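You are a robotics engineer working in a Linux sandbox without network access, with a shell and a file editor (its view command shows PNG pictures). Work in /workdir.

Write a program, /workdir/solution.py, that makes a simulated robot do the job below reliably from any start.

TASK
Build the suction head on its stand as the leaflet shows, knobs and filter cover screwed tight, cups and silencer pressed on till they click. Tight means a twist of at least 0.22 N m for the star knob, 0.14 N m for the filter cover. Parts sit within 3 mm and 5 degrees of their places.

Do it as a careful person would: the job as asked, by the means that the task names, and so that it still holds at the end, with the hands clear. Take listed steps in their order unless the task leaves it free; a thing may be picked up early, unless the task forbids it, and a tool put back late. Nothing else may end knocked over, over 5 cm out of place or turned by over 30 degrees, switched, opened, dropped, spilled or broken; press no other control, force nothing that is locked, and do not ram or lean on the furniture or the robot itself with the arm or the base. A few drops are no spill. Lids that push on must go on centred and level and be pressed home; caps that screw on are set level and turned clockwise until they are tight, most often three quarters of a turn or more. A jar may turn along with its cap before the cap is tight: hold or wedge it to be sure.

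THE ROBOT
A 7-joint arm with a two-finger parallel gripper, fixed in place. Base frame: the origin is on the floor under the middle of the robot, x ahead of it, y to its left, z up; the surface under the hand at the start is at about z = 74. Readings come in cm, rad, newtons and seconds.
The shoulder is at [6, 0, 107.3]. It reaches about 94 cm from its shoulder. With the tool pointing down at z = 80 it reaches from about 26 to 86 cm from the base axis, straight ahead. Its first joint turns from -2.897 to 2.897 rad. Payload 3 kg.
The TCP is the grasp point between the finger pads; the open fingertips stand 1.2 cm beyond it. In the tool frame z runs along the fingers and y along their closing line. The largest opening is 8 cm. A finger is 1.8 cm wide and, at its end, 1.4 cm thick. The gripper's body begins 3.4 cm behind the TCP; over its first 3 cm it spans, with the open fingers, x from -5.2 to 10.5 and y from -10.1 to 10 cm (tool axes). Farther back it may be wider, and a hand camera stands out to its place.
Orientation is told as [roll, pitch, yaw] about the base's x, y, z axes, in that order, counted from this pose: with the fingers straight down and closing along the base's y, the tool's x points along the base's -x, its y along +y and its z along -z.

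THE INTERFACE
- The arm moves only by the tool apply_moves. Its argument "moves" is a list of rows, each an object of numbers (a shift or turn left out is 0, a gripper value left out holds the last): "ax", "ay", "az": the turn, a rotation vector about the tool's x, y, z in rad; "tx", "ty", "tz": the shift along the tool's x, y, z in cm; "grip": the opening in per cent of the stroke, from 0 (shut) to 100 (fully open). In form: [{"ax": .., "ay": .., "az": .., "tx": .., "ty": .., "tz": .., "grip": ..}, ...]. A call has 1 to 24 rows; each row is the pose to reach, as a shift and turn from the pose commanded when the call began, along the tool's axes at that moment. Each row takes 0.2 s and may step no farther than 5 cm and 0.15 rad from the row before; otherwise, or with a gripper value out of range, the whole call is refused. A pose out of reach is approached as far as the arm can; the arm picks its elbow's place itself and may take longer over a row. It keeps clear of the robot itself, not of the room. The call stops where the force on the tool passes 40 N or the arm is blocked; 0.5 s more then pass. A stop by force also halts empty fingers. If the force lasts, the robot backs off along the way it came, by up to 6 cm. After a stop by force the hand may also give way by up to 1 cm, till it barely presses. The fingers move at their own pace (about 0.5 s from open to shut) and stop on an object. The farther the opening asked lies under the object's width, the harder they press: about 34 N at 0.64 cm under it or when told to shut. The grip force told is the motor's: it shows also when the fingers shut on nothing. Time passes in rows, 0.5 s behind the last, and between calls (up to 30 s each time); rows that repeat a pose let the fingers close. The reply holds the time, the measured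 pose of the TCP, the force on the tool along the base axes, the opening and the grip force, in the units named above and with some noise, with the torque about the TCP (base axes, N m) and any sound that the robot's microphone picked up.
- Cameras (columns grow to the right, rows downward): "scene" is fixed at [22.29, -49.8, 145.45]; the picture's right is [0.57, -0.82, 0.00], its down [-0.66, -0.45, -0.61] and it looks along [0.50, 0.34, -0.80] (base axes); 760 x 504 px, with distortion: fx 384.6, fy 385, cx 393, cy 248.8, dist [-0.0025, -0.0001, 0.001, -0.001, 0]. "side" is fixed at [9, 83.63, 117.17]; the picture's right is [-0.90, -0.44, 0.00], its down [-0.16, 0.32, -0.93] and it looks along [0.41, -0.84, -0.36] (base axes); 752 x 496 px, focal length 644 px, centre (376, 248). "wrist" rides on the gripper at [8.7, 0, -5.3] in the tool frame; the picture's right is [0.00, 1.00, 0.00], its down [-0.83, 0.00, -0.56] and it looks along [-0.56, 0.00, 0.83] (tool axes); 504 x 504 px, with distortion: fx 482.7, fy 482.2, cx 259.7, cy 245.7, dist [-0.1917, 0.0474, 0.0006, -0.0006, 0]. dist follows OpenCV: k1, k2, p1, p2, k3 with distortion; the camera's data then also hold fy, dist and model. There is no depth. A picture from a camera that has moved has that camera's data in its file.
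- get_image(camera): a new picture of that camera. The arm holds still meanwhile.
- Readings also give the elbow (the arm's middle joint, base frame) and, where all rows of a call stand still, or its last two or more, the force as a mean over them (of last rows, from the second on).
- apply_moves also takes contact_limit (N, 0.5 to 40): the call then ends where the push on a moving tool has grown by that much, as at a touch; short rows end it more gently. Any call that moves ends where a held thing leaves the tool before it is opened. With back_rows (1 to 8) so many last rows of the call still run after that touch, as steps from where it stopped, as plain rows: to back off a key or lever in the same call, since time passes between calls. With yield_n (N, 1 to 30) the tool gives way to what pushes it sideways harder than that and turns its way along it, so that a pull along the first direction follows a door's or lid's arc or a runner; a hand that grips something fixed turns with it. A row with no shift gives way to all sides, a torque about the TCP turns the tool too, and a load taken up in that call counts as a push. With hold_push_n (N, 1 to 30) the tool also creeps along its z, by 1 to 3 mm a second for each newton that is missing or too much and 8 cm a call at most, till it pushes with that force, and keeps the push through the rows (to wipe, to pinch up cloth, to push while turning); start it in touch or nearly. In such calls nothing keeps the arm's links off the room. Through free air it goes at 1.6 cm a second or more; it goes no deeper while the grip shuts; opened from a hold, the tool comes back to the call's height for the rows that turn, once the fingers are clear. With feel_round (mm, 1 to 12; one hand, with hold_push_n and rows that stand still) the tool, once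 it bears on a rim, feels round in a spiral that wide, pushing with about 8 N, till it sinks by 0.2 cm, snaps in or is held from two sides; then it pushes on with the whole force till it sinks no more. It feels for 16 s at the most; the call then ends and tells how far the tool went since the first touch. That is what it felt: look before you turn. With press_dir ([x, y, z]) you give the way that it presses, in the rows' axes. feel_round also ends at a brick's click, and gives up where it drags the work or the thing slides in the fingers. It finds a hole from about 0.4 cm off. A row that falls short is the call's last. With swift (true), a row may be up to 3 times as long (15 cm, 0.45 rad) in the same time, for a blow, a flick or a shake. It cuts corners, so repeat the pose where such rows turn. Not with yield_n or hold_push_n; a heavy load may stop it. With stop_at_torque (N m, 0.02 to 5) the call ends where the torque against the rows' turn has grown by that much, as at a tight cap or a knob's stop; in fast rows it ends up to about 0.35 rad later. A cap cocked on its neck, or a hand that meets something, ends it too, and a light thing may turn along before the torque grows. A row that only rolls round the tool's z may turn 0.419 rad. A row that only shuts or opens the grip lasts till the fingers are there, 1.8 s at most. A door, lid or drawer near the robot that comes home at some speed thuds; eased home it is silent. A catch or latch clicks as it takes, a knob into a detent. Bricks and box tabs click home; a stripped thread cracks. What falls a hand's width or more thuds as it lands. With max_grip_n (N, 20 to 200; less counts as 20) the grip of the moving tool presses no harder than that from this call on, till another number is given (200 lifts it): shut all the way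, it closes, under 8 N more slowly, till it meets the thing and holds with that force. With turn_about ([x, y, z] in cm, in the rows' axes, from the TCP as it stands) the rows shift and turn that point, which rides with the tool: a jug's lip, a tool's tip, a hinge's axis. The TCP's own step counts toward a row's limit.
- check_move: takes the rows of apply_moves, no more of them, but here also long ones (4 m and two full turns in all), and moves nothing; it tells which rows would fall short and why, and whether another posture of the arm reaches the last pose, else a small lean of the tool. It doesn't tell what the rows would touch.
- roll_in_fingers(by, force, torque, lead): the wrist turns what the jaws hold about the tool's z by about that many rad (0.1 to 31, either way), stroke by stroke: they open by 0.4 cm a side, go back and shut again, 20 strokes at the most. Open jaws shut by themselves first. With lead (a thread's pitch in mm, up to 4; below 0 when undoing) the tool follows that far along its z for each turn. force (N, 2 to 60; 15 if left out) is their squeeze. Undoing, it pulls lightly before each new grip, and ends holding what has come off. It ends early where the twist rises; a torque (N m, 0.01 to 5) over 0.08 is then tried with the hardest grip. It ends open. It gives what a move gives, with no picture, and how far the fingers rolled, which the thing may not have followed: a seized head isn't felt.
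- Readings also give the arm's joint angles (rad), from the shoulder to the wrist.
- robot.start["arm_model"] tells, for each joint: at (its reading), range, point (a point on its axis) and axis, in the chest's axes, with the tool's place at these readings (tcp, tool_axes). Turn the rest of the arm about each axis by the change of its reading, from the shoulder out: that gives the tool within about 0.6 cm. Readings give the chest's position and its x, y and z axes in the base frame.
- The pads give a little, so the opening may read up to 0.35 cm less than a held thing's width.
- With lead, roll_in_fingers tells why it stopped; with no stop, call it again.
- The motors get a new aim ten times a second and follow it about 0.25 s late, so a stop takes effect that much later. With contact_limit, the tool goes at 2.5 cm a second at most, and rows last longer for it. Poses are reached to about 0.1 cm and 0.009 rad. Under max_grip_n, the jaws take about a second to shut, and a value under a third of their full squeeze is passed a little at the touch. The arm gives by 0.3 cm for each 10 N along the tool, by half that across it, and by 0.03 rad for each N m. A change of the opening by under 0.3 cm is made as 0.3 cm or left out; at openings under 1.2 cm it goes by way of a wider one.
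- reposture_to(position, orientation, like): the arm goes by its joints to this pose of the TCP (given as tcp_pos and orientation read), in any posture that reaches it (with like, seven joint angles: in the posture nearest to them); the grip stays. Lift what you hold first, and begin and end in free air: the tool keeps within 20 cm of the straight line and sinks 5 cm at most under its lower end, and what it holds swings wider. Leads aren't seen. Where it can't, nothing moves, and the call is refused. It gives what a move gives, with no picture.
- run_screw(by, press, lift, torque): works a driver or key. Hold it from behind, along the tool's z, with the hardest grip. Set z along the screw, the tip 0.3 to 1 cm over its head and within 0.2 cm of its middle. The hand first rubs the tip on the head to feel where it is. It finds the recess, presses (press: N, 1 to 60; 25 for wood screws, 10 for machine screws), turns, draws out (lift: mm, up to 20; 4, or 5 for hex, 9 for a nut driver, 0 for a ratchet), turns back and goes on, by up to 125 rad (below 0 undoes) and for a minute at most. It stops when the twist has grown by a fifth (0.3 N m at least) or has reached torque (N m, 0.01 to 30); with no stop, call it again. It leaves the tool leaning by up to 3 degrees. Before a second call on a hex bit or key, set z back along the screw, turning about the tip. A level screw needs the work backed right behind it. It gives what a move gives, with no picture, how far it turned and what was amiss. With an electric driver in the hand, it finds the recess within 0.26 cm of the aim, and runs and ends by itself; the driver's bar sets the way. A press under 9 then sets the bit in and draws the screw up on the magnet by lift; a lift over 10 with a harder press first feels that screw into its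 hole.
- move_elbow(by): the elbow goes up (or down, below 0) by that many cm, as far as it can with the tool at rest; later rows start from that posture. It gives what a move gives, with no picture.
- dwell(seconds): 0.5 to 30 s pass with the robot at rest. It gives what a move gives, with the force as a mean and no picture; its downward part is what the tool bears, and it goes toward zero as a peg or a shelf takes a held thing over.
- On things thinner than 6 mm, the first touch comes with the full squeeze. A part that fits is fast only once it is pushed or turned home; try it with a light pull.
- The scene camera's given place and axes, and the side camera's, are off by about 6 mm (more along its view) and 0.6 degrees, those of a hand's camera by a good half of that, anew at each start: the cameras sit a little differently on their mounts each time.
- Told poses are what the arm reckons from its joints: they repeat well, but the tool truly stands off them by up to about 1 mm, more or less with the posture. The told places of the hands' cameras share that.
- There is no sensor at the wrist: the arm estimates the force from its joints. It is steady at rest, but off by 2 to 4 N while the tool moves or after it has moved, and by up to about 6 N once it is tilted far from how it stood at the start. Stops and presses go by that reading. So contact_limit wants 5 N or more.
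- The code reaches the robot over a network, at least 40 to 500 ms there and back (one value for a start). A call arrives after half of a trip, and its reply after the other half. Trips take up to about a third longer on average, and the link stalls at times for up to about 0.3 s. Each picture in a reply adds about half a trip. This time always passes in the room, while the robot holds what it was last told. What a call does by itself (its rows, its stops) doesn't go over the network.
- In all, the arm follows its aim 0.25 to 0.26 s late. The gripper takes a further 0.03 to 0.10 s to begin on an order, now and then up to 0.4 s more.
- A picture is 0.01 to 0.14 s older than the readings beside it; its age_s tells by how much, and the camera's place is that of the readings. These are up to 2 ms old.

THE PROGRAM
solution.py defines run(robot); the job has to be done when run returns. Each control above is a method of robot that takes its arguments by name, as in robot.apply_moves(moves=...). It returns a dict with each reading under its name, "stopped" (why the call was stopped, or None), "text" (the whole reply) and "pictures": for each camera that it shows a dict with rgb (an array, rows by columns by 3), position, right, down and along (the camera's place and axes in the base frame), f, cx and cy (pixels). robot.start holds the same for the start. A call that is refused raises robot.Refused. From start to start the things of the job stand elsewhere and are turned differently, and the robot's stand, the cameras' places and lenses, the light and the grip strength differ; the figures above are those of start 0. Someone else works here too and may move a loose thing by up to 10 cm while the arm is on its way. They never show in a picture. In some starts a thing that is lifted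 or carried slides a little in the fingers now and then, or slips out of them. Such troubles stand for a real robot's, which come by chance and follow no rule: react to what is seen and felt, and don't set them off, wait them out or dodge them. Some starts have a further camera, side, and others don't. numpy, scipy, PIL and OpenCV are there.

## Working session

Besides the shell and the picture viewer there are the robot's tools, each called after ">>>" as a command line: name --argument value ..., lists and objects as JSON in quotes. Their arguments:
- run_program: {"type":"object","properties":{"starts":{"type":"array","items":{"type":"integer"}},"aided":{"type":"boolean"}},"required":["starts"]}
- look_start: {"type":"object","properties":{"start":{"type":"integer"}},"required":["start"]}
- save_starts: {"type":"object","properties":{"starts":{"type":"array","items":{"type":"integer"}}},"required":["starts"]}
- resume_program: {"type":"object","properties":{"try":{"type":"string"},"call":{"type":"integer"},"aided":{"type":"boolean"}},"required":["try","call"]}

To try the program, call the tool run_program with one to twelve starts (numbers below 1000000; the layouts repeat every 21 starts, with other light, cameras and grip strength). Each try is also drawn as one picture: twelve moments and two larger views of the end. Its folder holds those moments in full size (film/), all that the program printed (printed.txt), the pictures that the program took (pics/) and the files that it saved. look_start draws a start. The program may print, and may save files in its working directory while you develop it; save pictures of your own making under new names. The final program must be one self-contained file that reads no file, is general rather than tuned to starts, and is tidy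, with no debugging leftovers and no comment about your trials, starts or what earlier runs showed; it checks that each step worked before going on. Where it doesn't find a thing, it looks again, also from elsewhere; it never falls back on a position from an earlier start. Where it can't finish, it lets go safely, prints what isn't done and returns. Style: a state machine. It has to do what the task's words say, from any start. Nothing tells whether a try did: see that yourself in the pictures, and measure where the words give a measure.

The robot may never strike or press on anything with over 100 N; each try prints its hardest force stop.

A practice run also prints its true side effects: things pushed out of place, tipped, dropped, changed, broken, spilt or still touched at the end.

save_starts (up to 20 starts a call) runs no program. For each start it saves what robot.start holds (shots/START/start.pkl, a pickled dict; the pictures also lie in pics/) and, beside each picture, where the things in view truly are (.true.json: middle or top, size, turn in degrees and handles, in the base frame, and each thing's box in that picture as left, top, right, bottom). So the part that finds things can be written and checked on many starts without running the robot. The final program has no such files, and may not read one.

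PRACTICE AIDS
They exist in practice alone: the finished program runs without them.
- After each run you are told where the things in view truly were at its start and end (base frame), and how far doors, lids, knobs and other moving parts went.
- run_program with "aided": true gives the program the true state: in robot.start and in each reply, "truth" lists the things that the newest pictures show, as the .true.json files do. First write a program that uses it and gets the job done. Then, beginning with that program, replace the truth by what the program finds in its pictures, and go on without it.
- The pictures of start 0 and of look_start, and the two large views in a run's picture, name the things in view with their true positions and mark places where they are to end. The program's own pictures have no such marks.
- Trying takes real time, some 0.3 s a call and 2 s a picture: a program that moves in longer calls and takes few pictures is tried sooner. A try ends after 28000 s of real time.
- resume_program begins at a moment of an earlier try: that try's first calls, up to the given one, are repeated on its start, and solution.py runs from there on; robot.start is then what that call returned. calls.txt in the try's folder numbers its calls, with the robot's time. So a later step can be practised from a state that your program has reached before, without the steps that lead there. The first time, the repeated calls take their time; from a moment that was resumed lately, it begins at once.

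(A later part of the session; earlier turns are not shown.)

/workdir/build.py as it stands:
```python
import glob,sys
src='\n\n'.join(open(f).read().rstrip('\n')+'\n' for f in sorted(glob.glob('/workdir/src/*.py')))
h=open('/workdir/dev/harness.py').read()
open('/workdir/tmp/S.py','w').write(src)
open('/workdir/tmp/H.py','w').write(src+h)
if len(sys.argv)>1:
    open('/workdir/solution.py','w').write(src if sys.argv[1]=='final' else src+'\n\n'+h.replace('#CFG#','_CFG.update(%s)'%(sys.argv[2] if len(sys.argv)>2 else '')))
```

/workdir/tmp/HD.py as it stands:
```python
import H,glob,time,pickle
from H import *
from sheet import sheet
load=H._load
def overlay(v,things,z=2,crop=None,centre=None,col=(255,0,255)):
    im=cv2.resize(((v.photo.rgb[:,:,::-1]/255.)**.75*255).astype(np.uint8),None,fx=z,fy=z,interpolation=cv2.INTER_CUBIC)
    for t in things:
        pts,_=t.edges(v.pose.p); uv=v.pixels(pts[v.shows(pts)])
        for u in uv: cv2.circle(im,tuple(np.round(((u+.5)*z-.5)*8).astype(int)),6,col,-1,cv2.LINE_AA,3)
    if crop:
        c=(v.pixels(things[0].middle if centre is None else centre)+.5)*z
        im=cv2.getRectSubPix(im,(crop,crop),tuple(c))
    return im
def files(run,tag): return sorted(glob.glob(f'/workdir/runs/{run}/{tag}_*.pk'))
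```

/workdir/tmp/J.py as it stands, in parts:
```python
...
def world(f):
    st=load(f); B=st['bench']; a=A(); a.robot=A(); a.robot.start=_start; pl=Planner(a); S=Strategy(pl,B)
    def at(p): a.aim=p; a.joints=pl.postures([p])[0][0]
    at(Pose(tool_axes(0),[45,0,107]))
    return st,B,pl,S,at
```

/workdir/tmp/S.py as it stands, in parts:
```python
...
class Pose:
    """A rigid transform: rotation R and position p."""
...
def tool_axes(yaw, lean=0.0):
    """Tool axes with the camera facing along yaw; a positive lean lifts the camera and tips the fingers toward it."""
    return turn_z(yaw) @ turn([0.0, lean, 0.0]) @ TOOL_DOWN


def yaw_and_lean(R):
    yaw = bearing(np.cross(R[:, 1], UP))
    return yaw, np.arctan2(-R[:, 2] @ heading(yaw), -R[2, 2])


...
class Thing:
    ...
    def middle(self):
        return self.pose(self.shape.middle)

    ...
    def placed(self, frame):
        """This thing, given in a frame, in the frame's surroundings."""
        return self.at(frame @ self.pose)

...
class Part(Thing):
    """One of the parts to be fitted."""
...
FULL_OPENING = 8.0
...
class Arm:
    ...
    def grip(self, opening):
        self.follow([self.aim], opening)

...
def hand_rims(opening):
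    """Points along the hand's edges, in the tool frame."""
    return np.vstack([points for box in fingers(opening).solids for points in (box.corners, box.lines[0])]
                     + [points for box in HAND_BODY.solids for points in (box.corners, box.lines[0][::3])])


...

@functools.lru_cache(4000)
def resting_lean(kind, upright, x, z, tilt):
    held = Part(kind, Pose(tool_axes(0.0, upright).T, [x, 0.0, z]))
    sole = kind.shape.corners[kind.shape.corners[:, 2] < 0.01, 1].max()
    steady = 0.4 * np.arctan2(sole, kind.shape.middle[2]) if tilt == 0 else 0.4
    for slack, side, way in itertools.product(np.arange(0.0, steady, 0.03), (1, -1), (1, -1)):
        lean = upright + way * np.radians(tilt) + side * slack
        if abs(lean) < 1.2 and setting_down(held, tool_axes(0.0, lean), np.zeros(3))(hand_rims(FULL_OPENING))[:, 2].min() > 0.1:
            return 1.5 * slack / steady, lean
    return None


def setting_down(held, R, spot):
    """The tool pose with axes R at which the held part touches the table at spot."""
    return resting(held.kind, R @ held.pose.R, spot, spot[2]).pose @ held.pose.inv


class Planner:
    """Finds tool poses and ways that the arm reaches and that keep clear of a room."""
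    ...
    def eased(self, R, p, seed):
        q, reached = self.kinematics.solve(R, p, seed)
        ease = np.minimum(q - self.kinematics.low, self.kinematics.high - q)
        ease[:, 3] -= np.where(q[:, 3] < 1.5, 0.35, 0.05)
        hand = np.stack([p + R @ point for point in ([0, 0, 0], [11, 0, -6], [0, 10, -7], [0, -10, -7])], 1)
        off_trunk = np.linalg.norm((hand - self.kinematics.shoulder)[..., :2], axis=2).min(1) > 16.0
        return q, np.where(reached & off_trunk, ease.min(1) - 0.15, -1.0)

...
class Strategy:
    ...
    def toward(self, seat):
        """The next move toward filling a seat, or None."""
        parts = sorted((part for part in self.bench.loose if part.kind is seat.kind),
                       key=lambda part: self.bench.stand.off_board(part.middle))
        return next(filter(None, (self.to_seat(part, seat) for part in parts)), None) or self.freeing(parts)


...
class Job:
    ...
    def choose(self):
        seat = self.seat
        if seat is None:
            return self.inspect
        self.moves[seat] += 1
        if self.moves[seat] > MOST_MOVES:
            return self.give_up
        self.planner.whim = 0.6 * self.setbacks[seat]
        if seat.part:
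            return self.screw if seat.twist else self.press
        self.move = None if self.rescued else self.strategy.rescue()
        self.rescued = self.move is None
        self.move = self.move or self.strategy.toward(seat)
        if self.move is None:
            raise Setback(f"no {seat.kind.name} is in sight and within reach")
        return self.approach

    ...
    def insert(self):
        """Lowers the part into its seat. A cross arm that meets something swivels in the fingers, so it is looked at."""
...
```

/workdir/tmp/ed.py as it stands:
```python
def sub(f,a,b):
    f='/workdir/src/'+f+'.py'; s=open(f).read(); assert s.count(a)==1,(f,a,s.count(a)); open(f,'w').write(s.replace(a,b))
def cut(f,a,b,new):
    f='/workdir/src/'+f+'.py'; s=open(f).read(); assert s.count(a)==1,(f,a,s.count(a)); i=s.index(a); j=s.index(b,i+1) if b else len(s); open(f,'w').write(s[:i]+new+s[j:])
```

```bash
cd /workdir; cat src/d_vision2.py
```

```text
# ---------------------------------------------------------------- recognising parts

def flat(offsets):
    return np.pad(offsets, ((0, 0), (0, 1)))


def evidence(part, views, shifts=np.zeros((1, 3)), blockers=()):
    """For the part at each of shifts: how well its edges show, and how much of its tint lies inside and outside it."""
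    total, weights = np.zeros((3, len(shifts))), 0.0
    for view in views:
        points, tangents = part.edges(view.pose.p)
        few = slice(None, None, len(points) // 100 + 1)
        points, tangents, (inner, outer) = points[few], tangents[few], part.probes(view.pose.p)
        seen = view.shows(np.vstack([points, inner, outer]), blockers)
        on_edge, inside, outside = np.split(seen, [len(points), len(points) + len(inner)])
        if on_edge.mean() > 0.15 and inside.any() and outside.any():
            slide = (view.pixels(part.middle + shifts) - view.pixels(part.middle))[:, None]
            uv, normals = view.outline(points[on_edge], tangents[on_edge])
            tint, weight = view.photo.tint(part.kind.tint), on_edge.mean() ** 2
            total += weight * np.array([view.agreement(uv + slide, normals).mean(1),
                                        sample(tint, view.pixels(inner[inside]) + slide).mean(1),
                                        sample(tint, view.pixels(outer[outside]) + slide).mean(1)])
            weights += weight
    return total / (weights + 0.05 * len(views) + 0.01)


def likeness(part, views, shifts=np.zeros((1, 3)), blockers=()):
    """How much the views look like the part at each of shifts, from 0 to 1; right under the hand nothing looks pale."""
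    edges, inside, outside = evidence(part, views, shifts, blockers)
    shaded = part.kind.tint == "pale" and all(np.linalg.norm(view.pose.p - part.middle) < 20.0 for view in views)
    weight = 0.0 if shaded else 0.6 if part.kind.tint in COLOURS and part.kind is not COVER else 0.3
    return np.maximum(edges, 0) ** (1 - weight) * np.maximum(inside - 0.6 * outside, 0) ** weight


def slid(part, views, shifts, blockers=()):
    """The part at the best of shifts: (likeness, part)."""
    scores = likeness(part, views, shifts, blockers)
    return scores.max(), part.shifted(shifts[scores.argmax()])


def polished(part, views, blockers=(), propped=False):
    """A loose part fitted to the views, at its present tilt and height unless it is propped up: (likeness, part)."""
    spread = [0.3, 0.3, 0.15, 0.15, 0.15] if propped else [0.3, 0.3, 0.01, 1e-4, 1e-4]
    fitted = fit(part, views, spread + [1e-4 if part.standing and part.shape.round else 0.15], (4, 3, 3, 2), blockers)
    score, rough = (likeness(option, views, blockers=blockers)[0] for option in (fitted, part))
    return (score, fitted) if score > rough - 0.06 else (rough, part)


def relocated(part, views, reach, blockers=()):
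    """A loose part found again within reach of where it was: (likeness, part)."""
    _, part = slid(part, views, flat(lattice(reach, 0.1)), blockers)
    return polished(part, views, blockers, propped=min(abs(np.degrees(part.tilt) - tilt) for tilt in part.kind.tilts) > 8)


def right_way_round(part, views):
    """The part, or the same turned end for end if its two ends have like outlines and the views show that."""
    return max(part, part.flipped(), key=lambda end: outline_score(end, views)) if part.kind is SILENCER else part


def pinch(held):
    """The point of a held part that lies between the pads."""
    return min((held.pose([post, 0.0, held.kind.hold]) for post in held.kind.posts), key=np.linalg.norm)


def in_hand(held, tool, view):
    """A held part, given in the tool frame, after any slide or swivel that the view shows: (likeness, part).

    Its rounded corners make it look a little higher than it is, so only a clear difference counts."""
    expected, long = held.placed(tool), held.kind is ARM
    frame = Pose(turn_z(yaw_and_lean(tool.R)[0]), tool(pinch(held)))
    rises, best = np.arange(-1.6, 0.3, 0.05), (-np.inf, None)
    for pitch, yaw in itertools.product(np.arange(-12, 13) * 0.03, np.arange(-5, 6) * 0.035) if long else [(0.0, 0.0)]:
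        option = expected.at(expected.pose.turned_about(frame.p, turn(pitch * frame.R[:, 1]) @ turn(yaw * expected.pose.axis)))
        edges, inside, outside = evidence(option, [view], np.outer(rises, UP))
        merits = edges + 0.5 * (inside - outside) * (held.kind.tint in COLOURS) - 0.1 * np.abs(rises - 0.1) - 0.5 * abs(pitch)
        best = max(best, (merits.max(), option.shifted(rises[merits.argmax()] * UP)), key=first)
    spread = [0.08 if long else 0.01, 0.04, 0.2, 1e-4, 0.01 if long else 1e-4, 0.05 if held.kind.period else 1e-4]
    part = fit(best[1], [view], spread, (5, 5, 3, 2), frame=frame)
    score = max(likeness(part, [view])[0], evidence(part, [view])[0, 0])
    rise = (part.pose(held.pose.inv(pinch(held))) - frame.p)[2]
    return score, part.shifted(-UP * (rise if rise > -0.2 else 0.1)).placed(tool.inv)


def resting(kind, R, spot, level):
    """A part turned by R, with its middle over spot and its lowest point at that level."""
    middle = R @ kind.shape.middle
    return Part(kind, Pose(R, [spot[0] - middle[0], spot[1] - middle[1], level - (kind.shape.corners @ R[2]).min()]))


def attitudes(kind, tilt):
    """The turns of a kind of part that rests at that tilt."""
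    if tilt % 180 == 0:
        yaws = np.arange(0, kind.period + 0.01, min(0.18, 0.7 / kind.shape.radius))
    else:
        yaws = np.arange(0, np.pi if kind.two_way and tilt == 90 else 2 * np.pi, min(np.pi / 10, 0.8 / kind.shape.radius))
    return [turn_z(yaw) @ turn([np.radians(tilt), 0.0, 0.0]) for yaw in yaws]


def outline_score(thing, views):
    """How much of a thing's edges the views bear out."""
    total = 0.0
    for view in views:
        points, tangents = thing.edges(view.pose.p)
        seen = view.shows(points)
        total += (view.agreement(*view.outline(points[seen], tangents[seen])) - 0.3).sum()
    return total


def best_views(views, point, count):
    """The views that show the surroundings of a point best."""
    around = point + flat(lattice(1.6, 0.8))
    merits = np.array([view.shows(around).mean() ** 2 / np.linalg.norm(view.pose.p - point) for view in views])
    return [views[i] for i in np.argsort(-merits)[:count] if merits[i] > 0]


def match(kind, views, spot, level, off_board):
    """The part of that kind near spot that the views show best: (likeness, part); off_board is spot's gap to a board."""
    shifts, nudges = flat(lattice(1.3, 0.22)), flat(lattice(0.25, 0.08))
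    levels = [level + rise for rise, near in ((0.0, off_board > -1.5), (BOARD_TOP, off_board < 1.7)) if near]
    best = (-1.0, None)
    for tilt in kind.tilts + kind.propped * bool(-1.5 < off_board < max(1.7, 0.8 * kind.shape.radius)):
        propped = tilt in kind.propped
        tried = [slid(resting(kind, R, spot, level), views, shifts)
                 for R in attitudes(kind, tilt) for level in (levels[:1] if propped else levels)]
        for _, part in sorted(tried, key=first, reverse=True)[:2]:
            score, part = polished(slid(part, views, nudges)[1], views, propped=propped)
            best = max(best, (score - 0.02 * bool(tilt) - 0.03 * propped, part), key=first)
        if best[0] > 0.85:
            break
    return best[0], right_way_round(best[1], views)


def overlap(a, b):
    return min(a.distance(b.middle), b.distance(a.middle), np.linalg.norm(a.middle - b.middle) - 0.9) < 0.3


# ---------------------------------------------------------------- the bench

class Plan:
    """A grid on the table's plane, in the stand's axes."""

    CELL = 0.4

    def __init__(self, frame):
        self.frame = frame
        x, y = np.meshgrid(np.arange(-32, 50, self.CELL), np.arange(-70, 70, self.CELL), indexing="ij")
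        self.points = frame(np.stack([x, y, 0 * x], -1))
        self.corner = np.array([x[0, 0], y[0, 0]])

    def index(self, points):
        """Column and row of the points' cells."""
        return ((self.frame.inv(points)[..., :2] - self.corner) / self.CELL)[..., ::-1]

    def cells(self, points):
        """The same as rows and columns to index with."""
        return tuple(np.clip(self.index(points)[..., ::-1], 0, np.array(self.points.shape[:2]) - 1).astype(int).T)

    def peak(self, cells):
        return self.points.reshape(-1, 3)[cells.argmax()]

    def mean(self, views, images, height):
        """The mean of the views' images at each cell, lifted to that height; 0 where nothing is seen."""
        total, count = 0.0, 1e-6
        for view, image in zip(views, images):
            uv = view.pixels(self.points + height * UP)
            seen = sample(view.open, uv, cv2.INTER_NEAREST)
            total, count = total + seen * sample(image.astype(np.float32), uv), count + seen
        return (total / count).astype(np.float32)

    def disc(self, radius):
        size = 2 * int(radius / self.CELL + 0.5) + 1
        return cv2.getStructuringElement(cv2.MORPH_ELLIPSE, (size, size))

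    def search(self, cells, yaws, pattern, allowed=1):
        """Where a pattern, given as weights over x and y, answers best to the cells: (score, pose)."""
        offsets = np.moveaxis(np.mgrid[-62:63, -62:63], 0, -1) * self.CELL
        best = (-np.inf, None)
        for yaw in yaws:
            kernel = pattern(*np.moveaxis(offsets @ turn_z(yaw)[:2, :2], -1, 0))
            scores = cv2.filter2D(cells, -1, kernel, borderType=cv2.BORDER_CONSTANT) * allowed
            best = max(best, (scores.max(), Pose(self.frame.R @ turn_z(yaw), self.peak(scores))), key=first)
        return best


def share(mask):
    return mask / mask.sum()


def find_table(plan, views):
    """The cells of the table's top: from the stand outward, up to the first row or column that is hardly bare."""
    bare = plan.mean(views, [view.photo.bare() for view in views], 0.0)
    column, row = plan.index(plan.frame.p).astype(int)

    def span(profile, middle):
        ends = np.concatenate([[0], np.flatnonzero(profile < 0.15), [len(profile)]])
        return slice(ends[ends < middle - 30].max() + 1, ends[ends > middle + 30].min())

    rows = span(bare[:, column - 130:column + 130].mean(1), row)
    table = np.zeros(bare.shape, np.uint8)
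    table[rows, span(bare[rows].mean(0), column)] = 1
    return table


def find_leaflet(plan, views, table):
    """The leaflet, found by its foot: a long edge with plain table before it and print behind it."""
    def pattern(x, y):
        wide = np.abs(y) < LEAFLET.solids[0].half[1]
        return share(wide & (np.abs(x) < 0.3)) + share(wide & (x > 1) & (x < 12)) - 2 * share(wide & (x < -0.8) & (x > -3))

    busy = plan.mean(views, [view.photo.busy() for view in views], 0.0)
    _, foot = plan.search(busy, np.arange(-0.6, 0.6, 0.015), pattern, cv2.erode(table, plan.disc(6.0), borderValue=0))
    leaflet = fit(Thing(LEAFLET, foot @ Pose(LEAFLET_LEAN)), views, [1, 1, 0.02, 1e-4, 1e-4, 0.03], (12, 6, 3))
    return max((leaflet.shifted(aside * leaflet.pose.R[:, 1]) for aside in np.arange(-8, 8, 0.15)),
               key=lambda option: outline_score(option, views))


def find_tray(shape, plan, views, dark, allowed):
    """The tray of that shape, where the plan is darker than round about; or None."""
    def pattern(x, y):
        outside = np.maximum(np.abs(x) - shape.solids[0].half[0], np.abs(y) - shape.solids[0].half[1])
        return share((outside < 0) & (outside > -2.5)) - share((outside > 0.2) & (outside < 1.8))

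    score, pose = plan.search(dark, np.arange(0, np.pi, 0.05), pattern, allowed)
    if score < 0.2:
        return None
    near = best_views(views, pose.p, 5)
    board = fit(Thing(Shape(shape.solids[0]), pose), near, [1, 1, 0.01, 1e-4, 1e-4, 0.1], (10, 5, 3, 2))
    return max((Thing(shape, board.pose @ Pose(turn_z(yaw))) for yaw in (0.0, np.pi)), key=lambda tray: outline_score(tray, near))


def carve(plan, views, known):
    """Per cell, the height above which some view looked through to the bare table or to a known thing."""
    clear = [view.photo.bare() | cv2.dilate(view.cover(known), np.ones((11, 11))) for view in views]
    ground = plan.mean(views, clear, 0.0) > 0.55
    heights = np.full(ground.shape, TALLEST, np.float32)
    for view, image in zip(views, clear):
        seen = sample(image & view.open, view.pixels(plan.points), cv2.INTER_NEAREST) & ground
        rise, (column, row) = view.pose.p[2] - plan.frame.p[2], plan.index(view.pose.p)
        for height in np.arange(0.0, min(TALLEST, rise - 3.0), 1.0):
            s = 1 - height / rise
            shrink = np.array([[s, 0, (1 - s) * column], [0, s, (1 - s) * row]])
            free = cv2.warpAffine(seen * 255, shrink, seen.shape[::-1]) > 250
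            heights[free] = np.minimum(heights[free], height)
    return heights


class Bench:
    """What is known of the table and of everything on it."""

    def __init__(self, stand, views, seats):
        self.stand, self.seats = stand, seats
        self.level = stand.pose.p[2]
        self.plan = Plan(stand.pose)
        self.table = find_table(self.plan, views)
        self.leaflet = find_leaflet(self.plan, views, self.table)
        self.trays, self.loose, self.doubts, self.clutter = [], [], [], np.zeros((0, 3))

    @property
    def boards(self):
        return [self.stand] + self.trays

    @property
    def fitted(self):
        return [seat.part for seat in self.seats if seat.part]

    def carrier(self, seat):
        if seat.carrier is None:
            return self.stand
        return seat.carrier.part or self.seated(seat.carrier, seat.carrier.home)

    def seated(self, seat, height):
        """A seat's part with its foot at that height."""
        return Part(seat.kind, self.carrier(seat).pose @ Pose(p=[seat.x, seat.y, height]))

    def lacks(self, kind):
        """Whether there are fewer loose parts of a kind than empty seats for them."""
        return sum(part.kind is kind for part in self.loose) < sum(seat.kind is kind and not seat.part for seat in self.seats)

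    def finished_head(self):
        return [seat.part or self.seated(seat, seat.home) for seat in self.seats]

    def room(self, parts=None):
        """The room with these loose parts in it, or with all."""
        things = [*self.boards, self.leaflet, *self.fitted, *(self.loose if parts is None else parts)]
        cloud = np.vstack([self.clutter] + [thing.skin() for thing in things])
        on_boards = np.min([board.off_board(cloud) for board in self.boards], axis=0) < 0.01
        cloud = cloud[~on_boards | (cloud[:, 2] > self.level + BOARD_TOP + 0.1)]
        return Room(self.level, self.boards, np.vstack([cloud] + [board.board_rim() for board in self.boards]))

    def study(self, views):
        """Finds the trays, the parts that are still to be fitted, and whatever else stands on the table."""
        views = [view.without([self.leaflet]) for view in views]
        around = [view.without([Thing(Shape(*STAND.solids[1:]), self.stand.pose)] + self.fitted) for view in views]
        self.trays, self.loose, self.doubts = [], [], []
        self.find_trays(around)
        self.find_parts((ARM, CUP), around, np.zeros(self.table.shape))
        _, labels, stats, _ = cv2.connectedComponentsWithStats((self.clutter_heights(views) > 0).astype(np.uint8))
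        bulky = (labels > 0) & (stats[labels, 4] * Plan.CELL ** 2 > 35.0)
        self.find_parts((SILENCER, EJECTOR, COLLAR, COVER, KNOB, FILTER, SPRING), around,
                        cv2.dilate(bulky.astype(np.uint8), self.plan.disc(0.8)))
        solid = self.clutter_heights(views)[::2, ::2, None] >= np.arange(1.0, TALLEST, 0.8)
        row, column, layer = np.nonzero(solid & ~ndimage.binary_erosion(solid))
        self.clutter = self.plan.points[2 * row, 2 * column] + np.outer(1.0 + 0.8 * layer, UP)

    def find_trays(self, views):
        dark = self.plan.mean(views, [-np.log(np.clip(view.photo.hsv()[2], 0.4, 1.5)) for view in views], BOARD_TOP)
        allowed = cv2.erode(self.table, self.plan.disc(5.0))
        for shape in TRAYS:
            allowed[self.boards[-1].off_board(self.plan.points) < 4.0] = 0
            self.trays += filter(None, [find_tray(shape, self.plan, views, dark, allowed)])

    def find_parts(self, kinds, views, doubtful):
        """Adds the missing parts of these kinds to the loose ones; doubtful are the cells that bulky things take up."""
        wanted = [seat.kind for seat in self.seats if not seat.part]
        unexplained, sure, found = [1 - view.traced(self.boards) for view in views], self.loose, []
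        for kind in filter(wanted.count, kinds):
            unexplained = [mask & (1 - cv2.dilate(view.cover(sure), np.ones((7, 7)))) for view, mask in zip(views, unexplained)]
            scored = self.candidates(kind, wanted.count(kind), views, unexplained, doubtful)
            sure = [part for score, part in scored[:wanted.count(kind)] if score > 0.65]
            found += scored
        for score, part in sorted(found, key=first, reverse=True):
            if part.kind in wanted and not any(overlap(part, other) for other in self.loose):
                if score > LEAST_LIKENESS:
                    wanted.remove(part.kind)
                    self.loose.append(part)
                if score > 0.2 and (score < 0.62 or part.tilt > 0.1):
                    self.doubts.append(part.middle)

    def candidates(self, kind, count, views, unexplained, doubtful):
        """Scored parts of a kind, the best first, wherever its tint shows in the views."""
        plan, disc = self.plan, self.plan.disc(min(kind.shape.radius, 2.0) - 0.3)
        images = [view.photo.tint(kind.tint) * mask * (1.0 if kind.tint in COLOURS else view.photo.busy()) for view, mask in zip(views, unexplained)]
        clues = plan.mean(views, images, 1.0 + 0.3 * kind.shape.middle[2]) * cv2.erode(self.table, plan.disc(0.8))
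        clues = cv2.GaussianBlur(cv2.filter2D(clues * (1 - 0.85 * doubtful), -1, share(disc)), (0, 0), 1.0)
        found, good_clues = [], []
        while len(found) < count + 10 and clues.max() > (0.5 * good_clues[count - 1] if len(good_clues) >= count else 0.02):
            clue, spot, doubt = clues.max(), plan.peak(clues), doubtful.flat[clues.argmax()]
            if kind is ARM:
                labels = cv2.connectedComponents((clues > 0.7 * clue).astype(np.uint8))[1]
                patch = labels == labels.flat[clues.argmax()]
                spot = plan.points[patch].mean(0)
                clues[cv2.dilate(patch.astype(np.uint8), plan.disc(1.2)) > 0] = 0
            clues[np.linalg.norm(plan.points - spot, axis=2) < 1.8] = 0
            off_board = min(board.off_board(spot) for board in self.boards)
            score, part = match(kind, best_views(views, spot + UP, 4), spot, self.level, off_board)
            found.append((score - 0.15 * doubt, part))
            if found[-1][0] > 0.55 and not any(overlap(part, other) for _, other in found[:-1]):
                good_clues.append(clue)
                clues[part.distance(plan.points + UP) < 1.0] = 0
        return sorted(found, key=first, reverse=True)

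    def clutter_heights(self, views):
        """Per cell, the height of whatever stands on the table and is not known otherwise."""
        plan = self.plan
        heights = carve(plan, views, self.boards + self.fitted + self.loose) * cv2.erode(self.table, plan.disc(2.0))
        face = self.leaflet.pose.inv(plan.points)
        heights[(np.abs(face[..., 1]) < LEAFLET.solids[0].half[1] + 0.5) & (face[..., 0] > -1.0) & (face[..., 2] < 8.5)] = 0
        for thing in [self.stand] + self.loose:
            heights[thing.distance(plan.points + UP) < 1.5] = 0
        return cv2.morphologyEx(heights, cv2.MORPH_OPEN, plan.disc(0.8))

    def space(self, part):
        """Per cell, how far the table is bare all round, once the head is built and leaving out one part."""
        plan, free = self.plan, cv2.erode(self.table, self.plan.disc(max(3.0, 0.5 * part.shape.radius)), borderValue=0)
        cloud = self.room([other for other in self.loose if other is not part] + self.finished_head()).cloud
        free[plan.cells(cloud)] = 0
        for board in self.boards:
            free[board.off_board(plan.points) < 0] = 0
        return cv2.distanceTransform(free, cv2.DIST_L2, 5) * plan.CELL

    def parking_spots(self, part, shun=None):
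        """Places on the bare table where there is room to set a part down and take it again, the best first."""
        plan, space = self.plan, self.space(part)
        reach = np.linalg.norm(plan.points[..., :2], axis=2)
        merit = np.minimum(space, 9.0) - 0.05 * np.linalg.norm(plan.points - part.middle, axis=2) - 0.3 * np.maximum(np.abs(reach - 55) - 10, 0)
        merit[(space < min(part.shape.radius, 3.5) + 1.5) | (reach > 76)] = -np.inf
        if shun is not None:
            merit[np.linalg.norm(plan.points - shun, axis=2) < 16.0 + part.shape.radius] = -np.inf
        spots = []
        while len(spots) < 12 and np.isfinite(merit.max()):
            spots.append(plan.peak(merit))
            merit[np.linalg.norm(plan.points - spots[-1], axis=2) < 5.0] = -np.inf
        return spots
```

```bash
cd /workdir; cat tmp/R.sh tmp/L.sh tmp/J.py; tmp/R.sh 021; grep -n '>>' runs/021_start6/log.txt | tail -15; ls runs/021_start6 | grep state | tail -40 | tr '\n' ' '; ls runs/021_start14 | grep state | tail -8
```

```text
#!/bin/bash
for d in /workdir/runs/$1_*; do echo "== $(basename $d) $(tail -1 $d/log.txt | sed 's/  */ /g') feel $(grep -c 'feel_round' $d/log.txt) $(grep CHOOSE $d/log.txt | tail -1 | sed 's/.*cpu/cpu/')"; grep -E '!!!' $d/log.txt | sed 's/  */ /g' | cut -c1-150; done
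#!/bin/bash
# L.sh run from to : compact log
awk -v a=$2 -v b=$3 '$1>=a && $1<=b' /workdir/runs/$1/log.txt | sed 's/      \. apply//; s/hold_push_n/hp/; s/stop_at_torque/st/; s/contact_limit/cl/; s/the force on the tool changed by as much as was asked/TOUCH/; s/the torque grew by the amount asked/TORQUE/' | { if [ -z "$4" ]; then sed 's/ q \[[^]]*\]//'; else cat; fi; } | sed 's/  */ /g' | cut -d' ' -f1,2,4- | cut -c1-220
from HD import *
class A: pass
_start=pickle.load(open('/workdir/data/1.pkl','rb'))['start']
def world(f):
    st=load(f); B=st['bench']; a=A(); a.robot=A(); a.robot.start=_start; pl=Planner(a); S=Strategy(pl,B)
    def at(p): a.aim=p; a.joints=pl.postures([p])[0][0]
    at(Pose(tool_axes(0),[45,0,107]))
    return st,B,pl,S,at
== 021_start14 1523 2881.1 END 16 setbacks 7 turned [np.float64(19.3), np.float64(38.8), np.float64(39.0)] feel 8 cpu 306 mem 661
 292 613.9 !!! park Setback('the silencer has slipped out') 
 771 1564.1 !!! park Setback('the collar has slipped out') 
1196 2351.8 !!! grasp Setback('the collar has slipped out') 
1382 2686.1 !!! press Setback("the hand can't get at the cup") 
1429 2747.4 !!! press Setback("the hand can't get at the cup") 
1476 2814.4 !!! press Setback("the hand can't get at the cup") 
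1523 2881.1 !!! press Setback("the hand can't get at the cup") 
== 021_start16  862 1607.5 END 20 setbacks 0 turned [np.float64(19.3), np.float64(38.6), np.float64(38.7)] feel 10 cpu 125 mem 532
== 021_start18  940 1978.7 END 20 setbacks 2 turned [np.float64(19.3), np.float64(39.1), np.float64(38.7)] feel 7 cpu 200 mem 645
 113 298.9 !!! drag Setback('the spring has stuck') 
 640 1407.2 !!! approach Setback('the spring is not where it was') 
== 021_start2 1018 2141.7 END 20 setbacks 1 turned [np.float64(19.1), np.float64(38.7), np.float64(38.5)] feel 5 cpu 171 mem 610
 680 1433.5 !!! grasp Setback('the fingers did not get the spring right') 
== 021_start3  825 1586.1 END 20 setbacks 1 turned [np.float64(19.2), np.float64(39.1), np.float64(38.7)] feel 10 cpu 152 mem 585
 423 853.1 !!! carry Setback('the star knob has slipped out') 
== 021_start6 1315 2565.4 END 19 setbacks 3 turned [np.float64(19.1), np.float64(38.7), np.float64(38.6)] feel 8 cpu 218 mem 646
 223 497.6 !!! park Setback('the silencer has slipped out') 
 719 1485.4 !!! carry Setback('the cup has slipped out') 
1099 2166.3 !!! grasp Setback('the cup has slipped out') 
1360:1045 2068.4   >> cup [59.94 24.89 75.38] t180 to table 180 yaw/lean [-0.09  0.6 ] open 5.4 slant 0.00 skew 0.00 at [ -6.05 -20.75   1.34]
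1381:1060 2095.3   >> cup [59.95 24.86 75.38] t180 to table 180 yaw/lean [0.04 0.6 ] open 5.4 slant 0.00 skew 0.00 at [ -6.07 -20.78   1.34]
1402:1075 2121.9   >> cup [60.11 24.89 75.38] t180 to table 180 yaw/lean [-0.09  0.6 ] open 5.4 slant 0.00 skew 0.00 at [ -5.93 -20.87   1.34]
1423:1090 2149.3   >> cup [59.93 24.91 75.38] t180 to table 180 yaw/lean [-0.07  0.6 ] open 5.4 slant 0.00 skew 0.00 at [ -6.04 -20.72   1.34]
1472:1150 2246.7   >> cup [62.11 24.66 75.38] t180 to table 180 yaw/lean [-0.03  0.3 ] open 5.4 slant 0.00 skew 0.00 at [ -4.68 -22.44   1.34]
1493:1165 2279.2   >> cup [57.12 20.32 75.38] t180 to table 180 yaw/lean [0.28 0.6 ] open 5.4 slant 0.00 skew -0.00 at [-11.28 -21.99   1.34]
1514:1180 2307.0   >> cup [57.02 21.52 75.38] t180 to table 180 yaw/lean [-0.05  0.6 ] open 5.4 slant 0.00 skew 0.00 at [-10.5  -21.06   1.34]
1535:1195 2333.9   >> cup [57.08 21.55 75.38] t180 to table 180 yaw/lean [0.19 0.3 ] open 5.4 slant 0.00 skew 0.00 at [-10.44 -21.09   1.34]
1556:1210 2361.8   >> cup [57.06 21.52 75.38] t180 to table 180 yaw/lean [ 1.14 -0.15] open 5.4 slant 0.00 skew -0.00 at [-10.48 -21.1    1.34]
1577:1225 2394.0   >> cup [57.28 21.49 75.38] t180 to table 180 yaw/lean [0.15 0.6 ] open 5.4 slant 0.00 skew 0.00 at [-10.34 -21.27   1.34]
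1598:1240 2423.0   >> cup [57.1  21.56 75.38] t180 to table 180 yaw/lean [0.32 0.6 ] open 5.4 slant 0.00 skew 0.00 at [-10.42 -21.09   1.34]
1619:1255 2450.3   >> cup [57.14 21.5  75.38] t180 to table 180 yaw/lean [0.09 0.45] open 5.4 slant 0.00 skew 0.00 at [-10.43 -21.16   1.34]
1640:1270 2477.7   >> cup [57.02 21.51 75.38] t180 to table 180 yaw/lean [ 0.97 -0.3 ] open 5.4 slant 0.00 skew -0.00 at [-10.5  -21.07   1.34]
1661:1285 2509.9   >> cup [57.37 21.35 75.38] t180 to table 180 yaw/lean [0.07 0.45] open 5.4 slant 0.00 skew -0.00 at [-10.37 -21.43   1.34]
1682:1300 2538.3   >> cup [57.16 21.48 75.38] t180 to table 180 yaw/lean [0.08 0.3 ] open 5.4 slant 0.00 skew -0.00 at [-10.43 -21.19   1.34]
state_0648.pk state_0665.pk state_0684.pk state_0704.pk state_0709.pk state_0770.pk state_0790.pk state_0795.pk state_0815.pk state_0820.pk state_0835.pk state_0850.pk state_0865.pk state_0880.pk state_0895.pk state_0910.pk state_0925.pk state_0940.pk state_0955.pk state_0970.pk state_0985.pk state_1000.pk state_1015.pk state_1030.pk state_1045.pk state_1060.pk state_1075.pk state_1090.pk state_1150.pk state_1165.pk state_1180.pk state_1195.pk state_1210.pk state_1225.pk state_1240.pk state_1255.pk state_1270.pk state_1285.pk state_1300.pk state_1315.pk state_1307.pk
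state_1327.pk
state_1342.pk
state_1362.pk
state_1382.pk
state_1429.pk
state_1476.pk
state_1523.pk
```

```bash
cd /workdir; cp -r src tmp/src_ctx7; python3 - <<'E'
import sys; sys.path.insert(0,'tmp')
from ed import *
cut('f_plan','@functools.lru_cache(4000)\ndef resting_lean','def setting_down','''@functools.lru_cache(4000)
def resting_lean(kind, upright, x, z, tilt):
    """A part may be let go a little off its tilt; one that is to lie on its side may even be a little head down."""
    held = Part(kind, Pose(tool_axes(0.0, upright).T, [x, 0.0, z]))
    sole = kind.shape.corners[kind.shape.corners[:, 2] < 0.01, 1].max()
    under = 0.4 * np.arctan2(sole, kind.shape.middle[2]) if tilt == 0 else 0.4
    over = max(under, np.radians(108 - tilt)) if tilt else under
    offs = np.concatenate([np.arange(0.0, over, 0.03), -np.arange(0.03, under, 0.03)])
    for off, way in itertools.product(sorted(offs, key=abs), (1, -1)):
        lean = upright + way * (np.radians(tilt) + off)
        if abs(lean) < 1.2:
            tool = setting_down(held, tool_axes(0.0, lean), np.zeros(3))
            if tool(hand_rims(FULL_OPENING))[:, 2].min() > 0.1:
                return 1.5 * abs(off) / under, lean
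    return None


''')
sub('f_plan','np.where(q[:, 3] < 1.5, 0.35, 0.05)','np.where(q[:, 3] < 1.5, 0.35, -0.1)')
sub('g_job','self.planner.whim = 0.6 * self.setbacks[seat]','self.planner.whim = 0.6 * self.setbacks[seat] + 0.3 * max(0, self.moves[seat] - 4)')
E
python3 build.py; cat > tmp/x1.py <<'E'
from J import *
import time
for f in ('runs/021_start6/state_1150.pk','runs/021_start6/state_0820.pk'):
    st,B,pl,S,at=world('/workdir/'+f)
    seat=next(s for s in st['seats'] if not s.done)
    t=time.time(); m=S.toward(seat)
    print(f,[ (p.kind.name,round(np.degrees(p.tilt))) for p in B.loose], m.tilt, m.seat, yaw_and_lean(m.grip.tool.R), m.down and yaw_and_lean(m.down.R), m.down and np.degrees(m.grip.held.placed(m.down).tilt), time.time()-t)
E
cd tmp; python3 x1.py; cat t25.py
```

```text
runs/021_start6/state_1150.pk [('cup', 180)] 60 None (np.float64(1.0171968550840955), np.float64(-0.48)) (np.float64(-1.5707963267948968), np.float64(0.9528024488034027)) 97.90648131631957 1.361344337463379
runs/021_start6/state_0820.pk [('cup', 180)] 60 None (np.float64(1.6951067621903047), np.float64(-0.53)) (np.float64(-1.5707963267948968), np.float64(0.9328024488034018)) 96.18761648396796 1.492579698562622
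from D import *
import sys,os
cv2.setNumThreads(1)
K={k.name:k for k in KINDS}
def bench(i):
    C,tr,cl,table,lf,loose=pickle.load(open(f'/workdir/data/c{i}.pkl','rb')); c=pickle.load(open('/workdir/data/cal.pkl','rb'))[i]
    B=Bench.__new__(Bench); B.stand=Thing(STAND,Pose(*c['stand'])); B.seats=seats_in_order(); B.level=B.stand.pose.p[2]; B.plan=Plan(B.stand.pose); B.table=table
    B.leaflet=Thing(LEAFLET,Pose(*lf)); B.trays=[Thing(TRAYS[k],Pose(R,p)) for k,R,p in tr]; B.loose=[Part(K[n],Pose(R,p)) for n,R,p in loose]; B.clutter=cl
    return B
class A: pass
def sim(i):
    B=bench(i); a=A(); a.robot=A(); a.robot.start=raw(i)['start']; pl=Planner(a); S=Strategy(pl,B); out=[]; t0=time.time()
    def at(p): a.aim=p; a.joints=pl.postures([p])[0][0]
    def go(room,g,op,load=None):
        w=pl.route(room,g,op,load)
        if w is None: out.append('NOROUTE')
        at(g)
    at(Pose(tool_axes(0),[45,0,107]))
    def do(m):
        if os.environ.get('V'): print('  ','%.0f'%(time.time()-t0),m.part.kind.name,B.stand.pose.inv(m.part.middle),'seat' if m.seat else B.stand.pose.inv(m.down.p),flush=True)
        room=S.room_without(m.part); go(B.room(),m.grip.standoff,m.grip.opening); h=m.grip.held; k=h.kind; B.loose.remove(m.part)
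        L=yaw_and_lean(m.grip.tool.R)[1]
        if m.seat:
            rise=m.seat.entry-m.seat.rest+HOVER
            t=pl.fitting(room,h,B.seated(m.seat,m.seat.rest).pose,rise); go(room,t.shifted(rise*UP),k.width,h); m.seat.part=B.seated(m.seat,m.seat.home)
            if abs(L)>.01 or m.grip.opening<k.width+1.3: out.append('%s(%.2f>%.2f)'%(k.name[:4],L,lean_on(h)))
        else:
            t=m.down; go(room,t.shifted(4*UP),k.width,h); p=h.placed(t)
            ax=UP if m.tilt==0 else unit(p.pose.axis*[1,1,0])*np.sin(np.radians(m.tilt))+UP*np.cos(np.radians(m.tilt))
            B.loose.append(resting(k,turn_onto(p.pose.axis,ax)@p.pose.R,p.middle,B.level)); at(t.back(STANDOFF))
            out.append('P %s %d>%d(%.2f>%.2f s%.2f)'%(k.name[:4],np.degrees(m.part.tilt),m.tilt,L,yaw_and_lean(t.R)[1],angle_between(p.pose.axis,ax)))
    for n,seat in enumerate(B.seats):
        if n==0:
            for _ in range(9):
                m=S.rescue()
                if not m: break
                out.append('resc'); do(m)
        for tries in range(6):
            m=S.toward(seat)
            if m is None: out.append(('NONE ' if any(p.kind is seat.kind for p in B.loose) else 'missing ')+seat.kind.name); break
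            do(m)
            if seat.part: break
        else: out.append('LOOP')
        seat.part=seat.part or B.seated(seat,seat.home)
    print(i,'%.0fs'%(time.time()-t0),' '.join(out),flush=True)
if __name__=='__main__':
    for i in map(int,sys.argv[1:]): sim(i)
```

```bash
cd /workdir; grep -n -A14 'def postures' tmp/src_ctx6/f_plan.py; tmp/L.sh 021_start14 1340 1385 q | tail -40; tmp/L.sh 021_start14 48 60; tmp/L.sh 021_start2 190 224
```

```text
190:    def postures(self, poses, seed=None):
191-        """Joint angles for the poses, and how much room each leaves to the joints' ends (below 0: out of reach)."""
192-        R, p = np.array([pose.R for pose in poses]), np.array([pose.p for pose in poses])
193-        q, reached = self.kinematics.solve(R, p, seed)
194-        ease = np.minimum(q - self.kinematics.low, self.kinematics.high - q)
195-        ease[:, 3] -= np.where(q[:, 3] < 1.5, 0.35, 0.0)
196-        hand = np.stack([p + R @ point for point in ([0, 0, 0], [11, 0, -6], [0, 10, -7], [0, -10, -7])], 1)
197-        off_trunk = np.linalg.norm((hand - self.kinematics.shoulder)[..., :2], axis=2).min(1) > 16.0
198-        return q, np.where(reached & off_trunk, ease.min(1) - 0.15, -1.0)
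199-
200-    def arm_clearance(self, room, q):
201-        _, _, points, axes = self.kinematics.forward(q[None])
202-        return room.arm_clearance(points[0], axes[0])
203-
204-    def awkwardness(self, tool):
1362 2651.9 collar 4.2 0.76
1362 2651.9 cpu 290 mem 661
1362 2651.9 cup [60.19 40.73 75.33] t0 to seat yaw/lean [ 0.3 -0.15] open 5.4 slant 0.00 skew -0.00 at [14.35 19.76 1.34]
1362 2651.9 
1363 2654.8 [59.08 40.42 83.89] F [ 0. 2. -0.] Mz -0.04 w 5.40 g 0 q [ 0.5 0.6 0.2 1.9 -0.3 0.5 0.6] 
1364 2654.8 0.84 cup [60.2 40.71 75.33] t0 moved [ 0.01 -0.03 0. ] true-est [-31.7 7.99 -0.03] tilt 0
1364 2654.8 
1365 2655.7 [59.21 40.38 83.91] F [ 0. 2. -0.] Mz -0.03 w 5.40 g 0 q [ 0.5 0.6 0.2 1.9 -0.3 0.5 0.6] 
1366 2657.8 {'cl': 7.0} [59.73 40.57 79.94] F [-2. 3. 0.] Mz -0.12 w 5.40 g 0 q [ 0.5 0.7 0.1 1.8 -0.3 0.5 0.6] 
1367 2661.2 {'cl': 7.0} [59.96 40.62 77.94] F [ 0. 3. -1.] Mz 0.14 w 5.40 g 0 q [ 0.5 0.8 0.1 1.8 -0.3 0.5 0.6] 
1368 2663.9 {'cl': 7.0} [60.2 40.74 76.53] F [-0. 2. -2.] Mz 0.08 w 5.40 g 0 q [ 0.5 0.8 0.1 1.8 -0.3 0.5 0.6] 
1368 2663.9 
1369 2665.4 [60.23 40.73 76.49] F [-1. 3. -2.] Mz 0.00 w 2.70 g 22 q [ 0.5 0.8 0.1 1.8 -0.3 0.5 0.6] 
1370 2666.2 [60.19 40.75 76.61] F [-1. 2. -2.] Mz -0.05 w 2.67 g 22 q [ 0.5 0.8 0.1 1.8 -0.3 0.5 0.6] 
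1371 2667.7 [59.17 40.31 83.91] F [-0. 2. -3.] Mz -0.08 w 2.67 g 22 q [ 0.5 0.6 0.2 1.9 -0.3 0.5 0.6] 
1371 2667.7 
1372 2672.6 [39.26 11.6 92.63] F [1. 4. 1.] Mz 0.17 w 2.67 g 22 q [ 0.1 -0.3 0.2 2.8 0.3 0.7 -2.3] 
1372 2672.6 
1373 2672.6 0.46 cup foot [ 0.41 -0. 2.46] change [ 0. -0. -0.] [-0. 0. 0.] true-est [-10.79 37.12 -16.17] tilt 0
1374 2673.5 [39.27 11.6 92.63] F [1. 3. 1.] Mz 0.16 w 2.67 g 22 q [ 0.1 -0.3 0.2 2.8 0.3 0.7 -2.3] 
1374 2673.5 [39.3 11.51 86.44] vs stand [-6.55 -9.46 12.45]
1374 2673.5 
1375 2676.2 {'cl': 6.0} [39.29 11.6 91.12] F [2. 4. 0.] Mz 0.22 w 2.67 g 21 q [ 0.1 -0.3 0.2 2.8 0.3 0.7 -2.3] 
1376 2677.8 {'cl': 6.0} [39.28 11.5 90.47] F [1. 3. 1.] Mz 0.05 w 2.67 g 22 q [ 0.1 -0.2 0.2 2.8 0.3 0.7 -2.3] 
1377 2679.2 {'cl': 6.0} [39.24 11.53 89.89] F [2. 2. 0.] Mz 0.13 w 2.67 g 22 q [ 0.1 -0.2 0.2 2.8 0.3 0.6 -2.3] 
1378 2680.6 {'cl': 6.0} [39.24 11.53 89.65] F [ 2. 1. -0.] Mz 0.24 w 3.55 g 25 q [ 0.1 -0.2 0.2 2.8 0.3 0.6 -2.3] row 5: TOUCH
1379 2684.0 {'hp': 8.0, 'feel_round': 4.0} [39.34 11.51 88.88] F [3. 1. 0.] Mz 0.25 w 3.80 g 24 q [ 0.1 -0.2 0.2 2.8 0.3 0.6 -2.3] row 3: it sank and bears again, or is held from two sides
1379 2684.0 feel since the first touch: [0.03, 0.02, -0.68] | chest position: [0.01, 0.0, 107.31] | chest axes: [[1.0, 0.0, 0.0], [0.0, 1.0, 0.0], [0.0, 0.0, 1.0]] | stops so far: 1, the hardest at 40 N | stopped in row 
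1379 2684.0 [ 0.05 -0.01 -0.06]
1379 2684.0 
1380 2685.0 [39.33 11.51 88.85] F [ 2. 1. -1.] Mz 0.19 w 4.80 g 0 q [ 0.1 -0.2 0.2 2.8 0.3 0.6 -2.3] 
1381 2686.1 [39.23 11.53 92.56] F [-1. 0. -0.] Mz 0.06 w 4.80 g 0 q [ 0.1 -0.3 0.2 2.8 0.3 0.7 -2.3] 
1382 2686.1 cup 5.45 0.78
1382 2686.1 cpu 291 mem 661
1382 2686.1 
1382 2686.1 press Setback("the hand can't get at the cup") 
1382 2686.1 
1382 2686.1 
1383 2691.9 [ 32.1 -20.77 105.37] F [0. 2. 1.] Mz 0.05 w 8.00 g 0 q [-0.8 -0.5 0.1 2.6 0.1 1.3 -0.2] 
1384 2693.2 [ 28.95 -23.42 106.88] F [1. 2. 1.] Mz 0.06 w 8.00 g 0 q [-0.9 -0.5 0.1 2.5 0.1 1.4 0. ] 
 48 11 [43.42 24.53 97.68] F [ 0. 4. -2.] Mz -0.05 w 8.00 g 0 
 50 13 [58.57 20.69 93.58] F [-1. 1. -0.] Mz 0.09 w 8.00 g 0 
 51 TOUCH_STAND 
 51 calibrate 10 [45.85 20.97 73.95] mount [ 0.1 -0.31 0.04] [ -3.63 -0.71 -10.8 ]
 52 15 [45.86 26.62 87.24] F [ 0. 2. -2.] Mz 0.18 w 0.00 g 19 
 53 17 {'cl': 6.0} [45.91 26.61 84.73] F [1. 1. 0.] Mz 0.04 w 0.00 g 19 
 54 11 {'cl': 6.0} [45.76 26.59 83.16] F [ 0. 4. -0.] Mz 0.20 w 0.00 g 19 
 55 14 {'cl': 6.0} [45.79 26.58 82.19] F [ 1. 4. -1.] Mz 0.10 w 0.00 g 0 row 10: the force on the tool passed its limit at 40 N (the readings are from after the stop)
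 56 4 [45.83 26.52 87.12] F [-1. 2. -0.] Mz 0.00 w 0.00 g 0 
 56 calibrate 10 [45.85 20.97 73.99] mount [ 0.1 -0.3 0. ] [ -3.47 -0.7 -10.81]
 56 STUDY 
 56 study 23 views 33s trays 2 doubts 6 20 of 20 collar [45.9 61.01 75.18] t48; collar [35.72 61.07 75.12] t48; ejector [36.52 18.16 75.09] t90; silencer [58.65 1.61 74.89] t90; spring [29.36 43.67 74.72] t90
 57 20 [57.52 2.76 88.18] F [-1. 1. -2.] Mz 0.04 w 8.00 g 0 
 59 15 [57.52 0.44 88.2 ] F [-0. 4. -1.] Mz 0.11 w 8.00 g 0 
 190 1 [44.17 41.99 85.1 ] F [-2. 2. -0.] Mz 0.00 w 3.63 g 40 
 191 24 {'hp': 4.0, 'st': 0.24000000000000002} [44.26 42.01 84.99] F [1. 0. 4.] Mz -0.05 w 3.62 g 39 
 192 1 [44.26 42.01 84.97] F [-1. -2. -0.] Mz 0.10 w 4.72 g 0 
 193 14 [44.15 42.01 84.9 ] F [-1. -2. 0.] Mz -0.18 w 4.72 g 0 
 194 1 {'cl': 8.0} [44.28 41.97 84.94] F [ 1. -1. 1.] Mz -0.02 w 4.72 g 0 
 195 1 [44.22 42.04 84.95] F [-1. -0. 0.] Mz 0.08 w 3.54 g 40 
 196 24 {'hp': 4.0, 'st': 0.24000000000000002} [44.19 42.04 84.85] F [-6. -0. 2.] Mz -0.13 w 3.54 g 40 
 197 1 [44.19 42.04 84.85] F [-3. -2. -3.] Mz -0.12 w 4.74 g 0 
 198 14 [44.25 41.98 84.8 ] F [-1. -0. -1.] Mz -0.09 w 4.74 g 0 
 199 1 {'cl': 8.0} [44.25 41.98 84.92] F [-2. 0. -1.] Mz -0.20 w 4.74 g 0 
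 200 1 [44.19 42.02 84.91] F [-1. 3. -1.] Mz -0.24 w 3.63 g 40 
 201 24 {'hp': 4.0, 'st': 0.24000000000000002} [44.19 42.03 84.9 ] F [-1. -1. -0.] Mz -0.13 w 3.63 g 39 row 7: TORQUE
 202 2 [44.19 42.03 84.89] F [-1. -0. -1.] Mz -0.32 w 3.63 g 40 
 203 2 [44.19 42.04 84.89] F [-2. -0. -1.] Mz -0.28 w 3.63 g 40 
 204 2 [44.19 42.04 84.89] F [-2. -1. -1.] Mz -0.15 w 3.63 g 39 
 205 2 [44.19 42.04 84.89] F [-0. -1. 0.] Mz -0.05 w 3.63 g 40 
 206 2 [44.19 42.04 84.89] F [-0. -2. 0.] Mz -0.17 w 3.63 g 39 
 207 2 [44.19 42.04 84.89] F [-1. 0. 1.] Mz -0.14 w 3.63 g 40 
 208 2 [44.19 42.04 84.89] F [-1. -1. -1.] Mz -0.13 w 3.63 g 40 
 209 2 [44.19 42.04 84.89] F [-1. -0. -1.] Mz -0.19 w 3.63 g 40 
 210 2 [44.19 42.04 84.89] F [-1. 0. -1.] Mz -0.11 w 3.63 g 40 
 211 2 [44.19 42.04 84.89] F [-1. -1. -1.] Mz -0.18 w 3.63 g 39 
 212 2 [44.19 42.04 84.89] F [-0. -1. 1.] Mz -0.08 w 3.63 g 39 
 213 2 [44.19 42.04 84.89] F [-1. 0. 0.] Mz 0.03 w 3.63 g 39 
 214 2 [44.19 42.04 84.88] F [-2. 0. 1.] Mz 0.01 w 3.63 g 39 
 215 2 [44.2 42.04 84.88] F [-1. -1. -0.] Mz -0.13 w 3.63 g 39 
 216 2 [44.2 42.04 84.88] F [-0. -1. -0.] Mz -0.08 w 3.63 g 40 
 217 2 [44.2 42.04 84.88] F [ 0. -1. -0.] Mz -0.07 w 3.63 g 40 
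 218 1 [44.16 42. 84.88] F [-1. -1. -1.] Mz -0.11 w 4.33 g 0 row 1: the force on the tool passed its limit at 40 N (the readings are from after the stop)
 219 6 [44.22 41.96 84.91] F [ 0. -1. 0.] Mz -0.11 w 4.33 g 0 
 220 1 {'cl': 8.0} [44.22 42. 84.87] F [-1. -1. -1.] Mz -0.14 w 4.33 g 0 
 221 1 [44.18 42.03 84.87] F [-1. 1. 2.] Mz -0.18 w 3.59 g 40 
 222 24 {'hp': 4.0, 'st': 0.24000000000000002} [44.18 42.05 84.86] F [ 1. 1. -1.] Mz 0.10 w 3.59 g 40 row 6: TORQUE
 223 2 [44.18 42.05 84.86] F [ 0. 0. -2.] Mz 0.00 w 3.59 g 40 
 224 2 [44.18 42.06 84.86] F [-1. 0. -0.] Mz -0.16 w 3.59 g 40 
```

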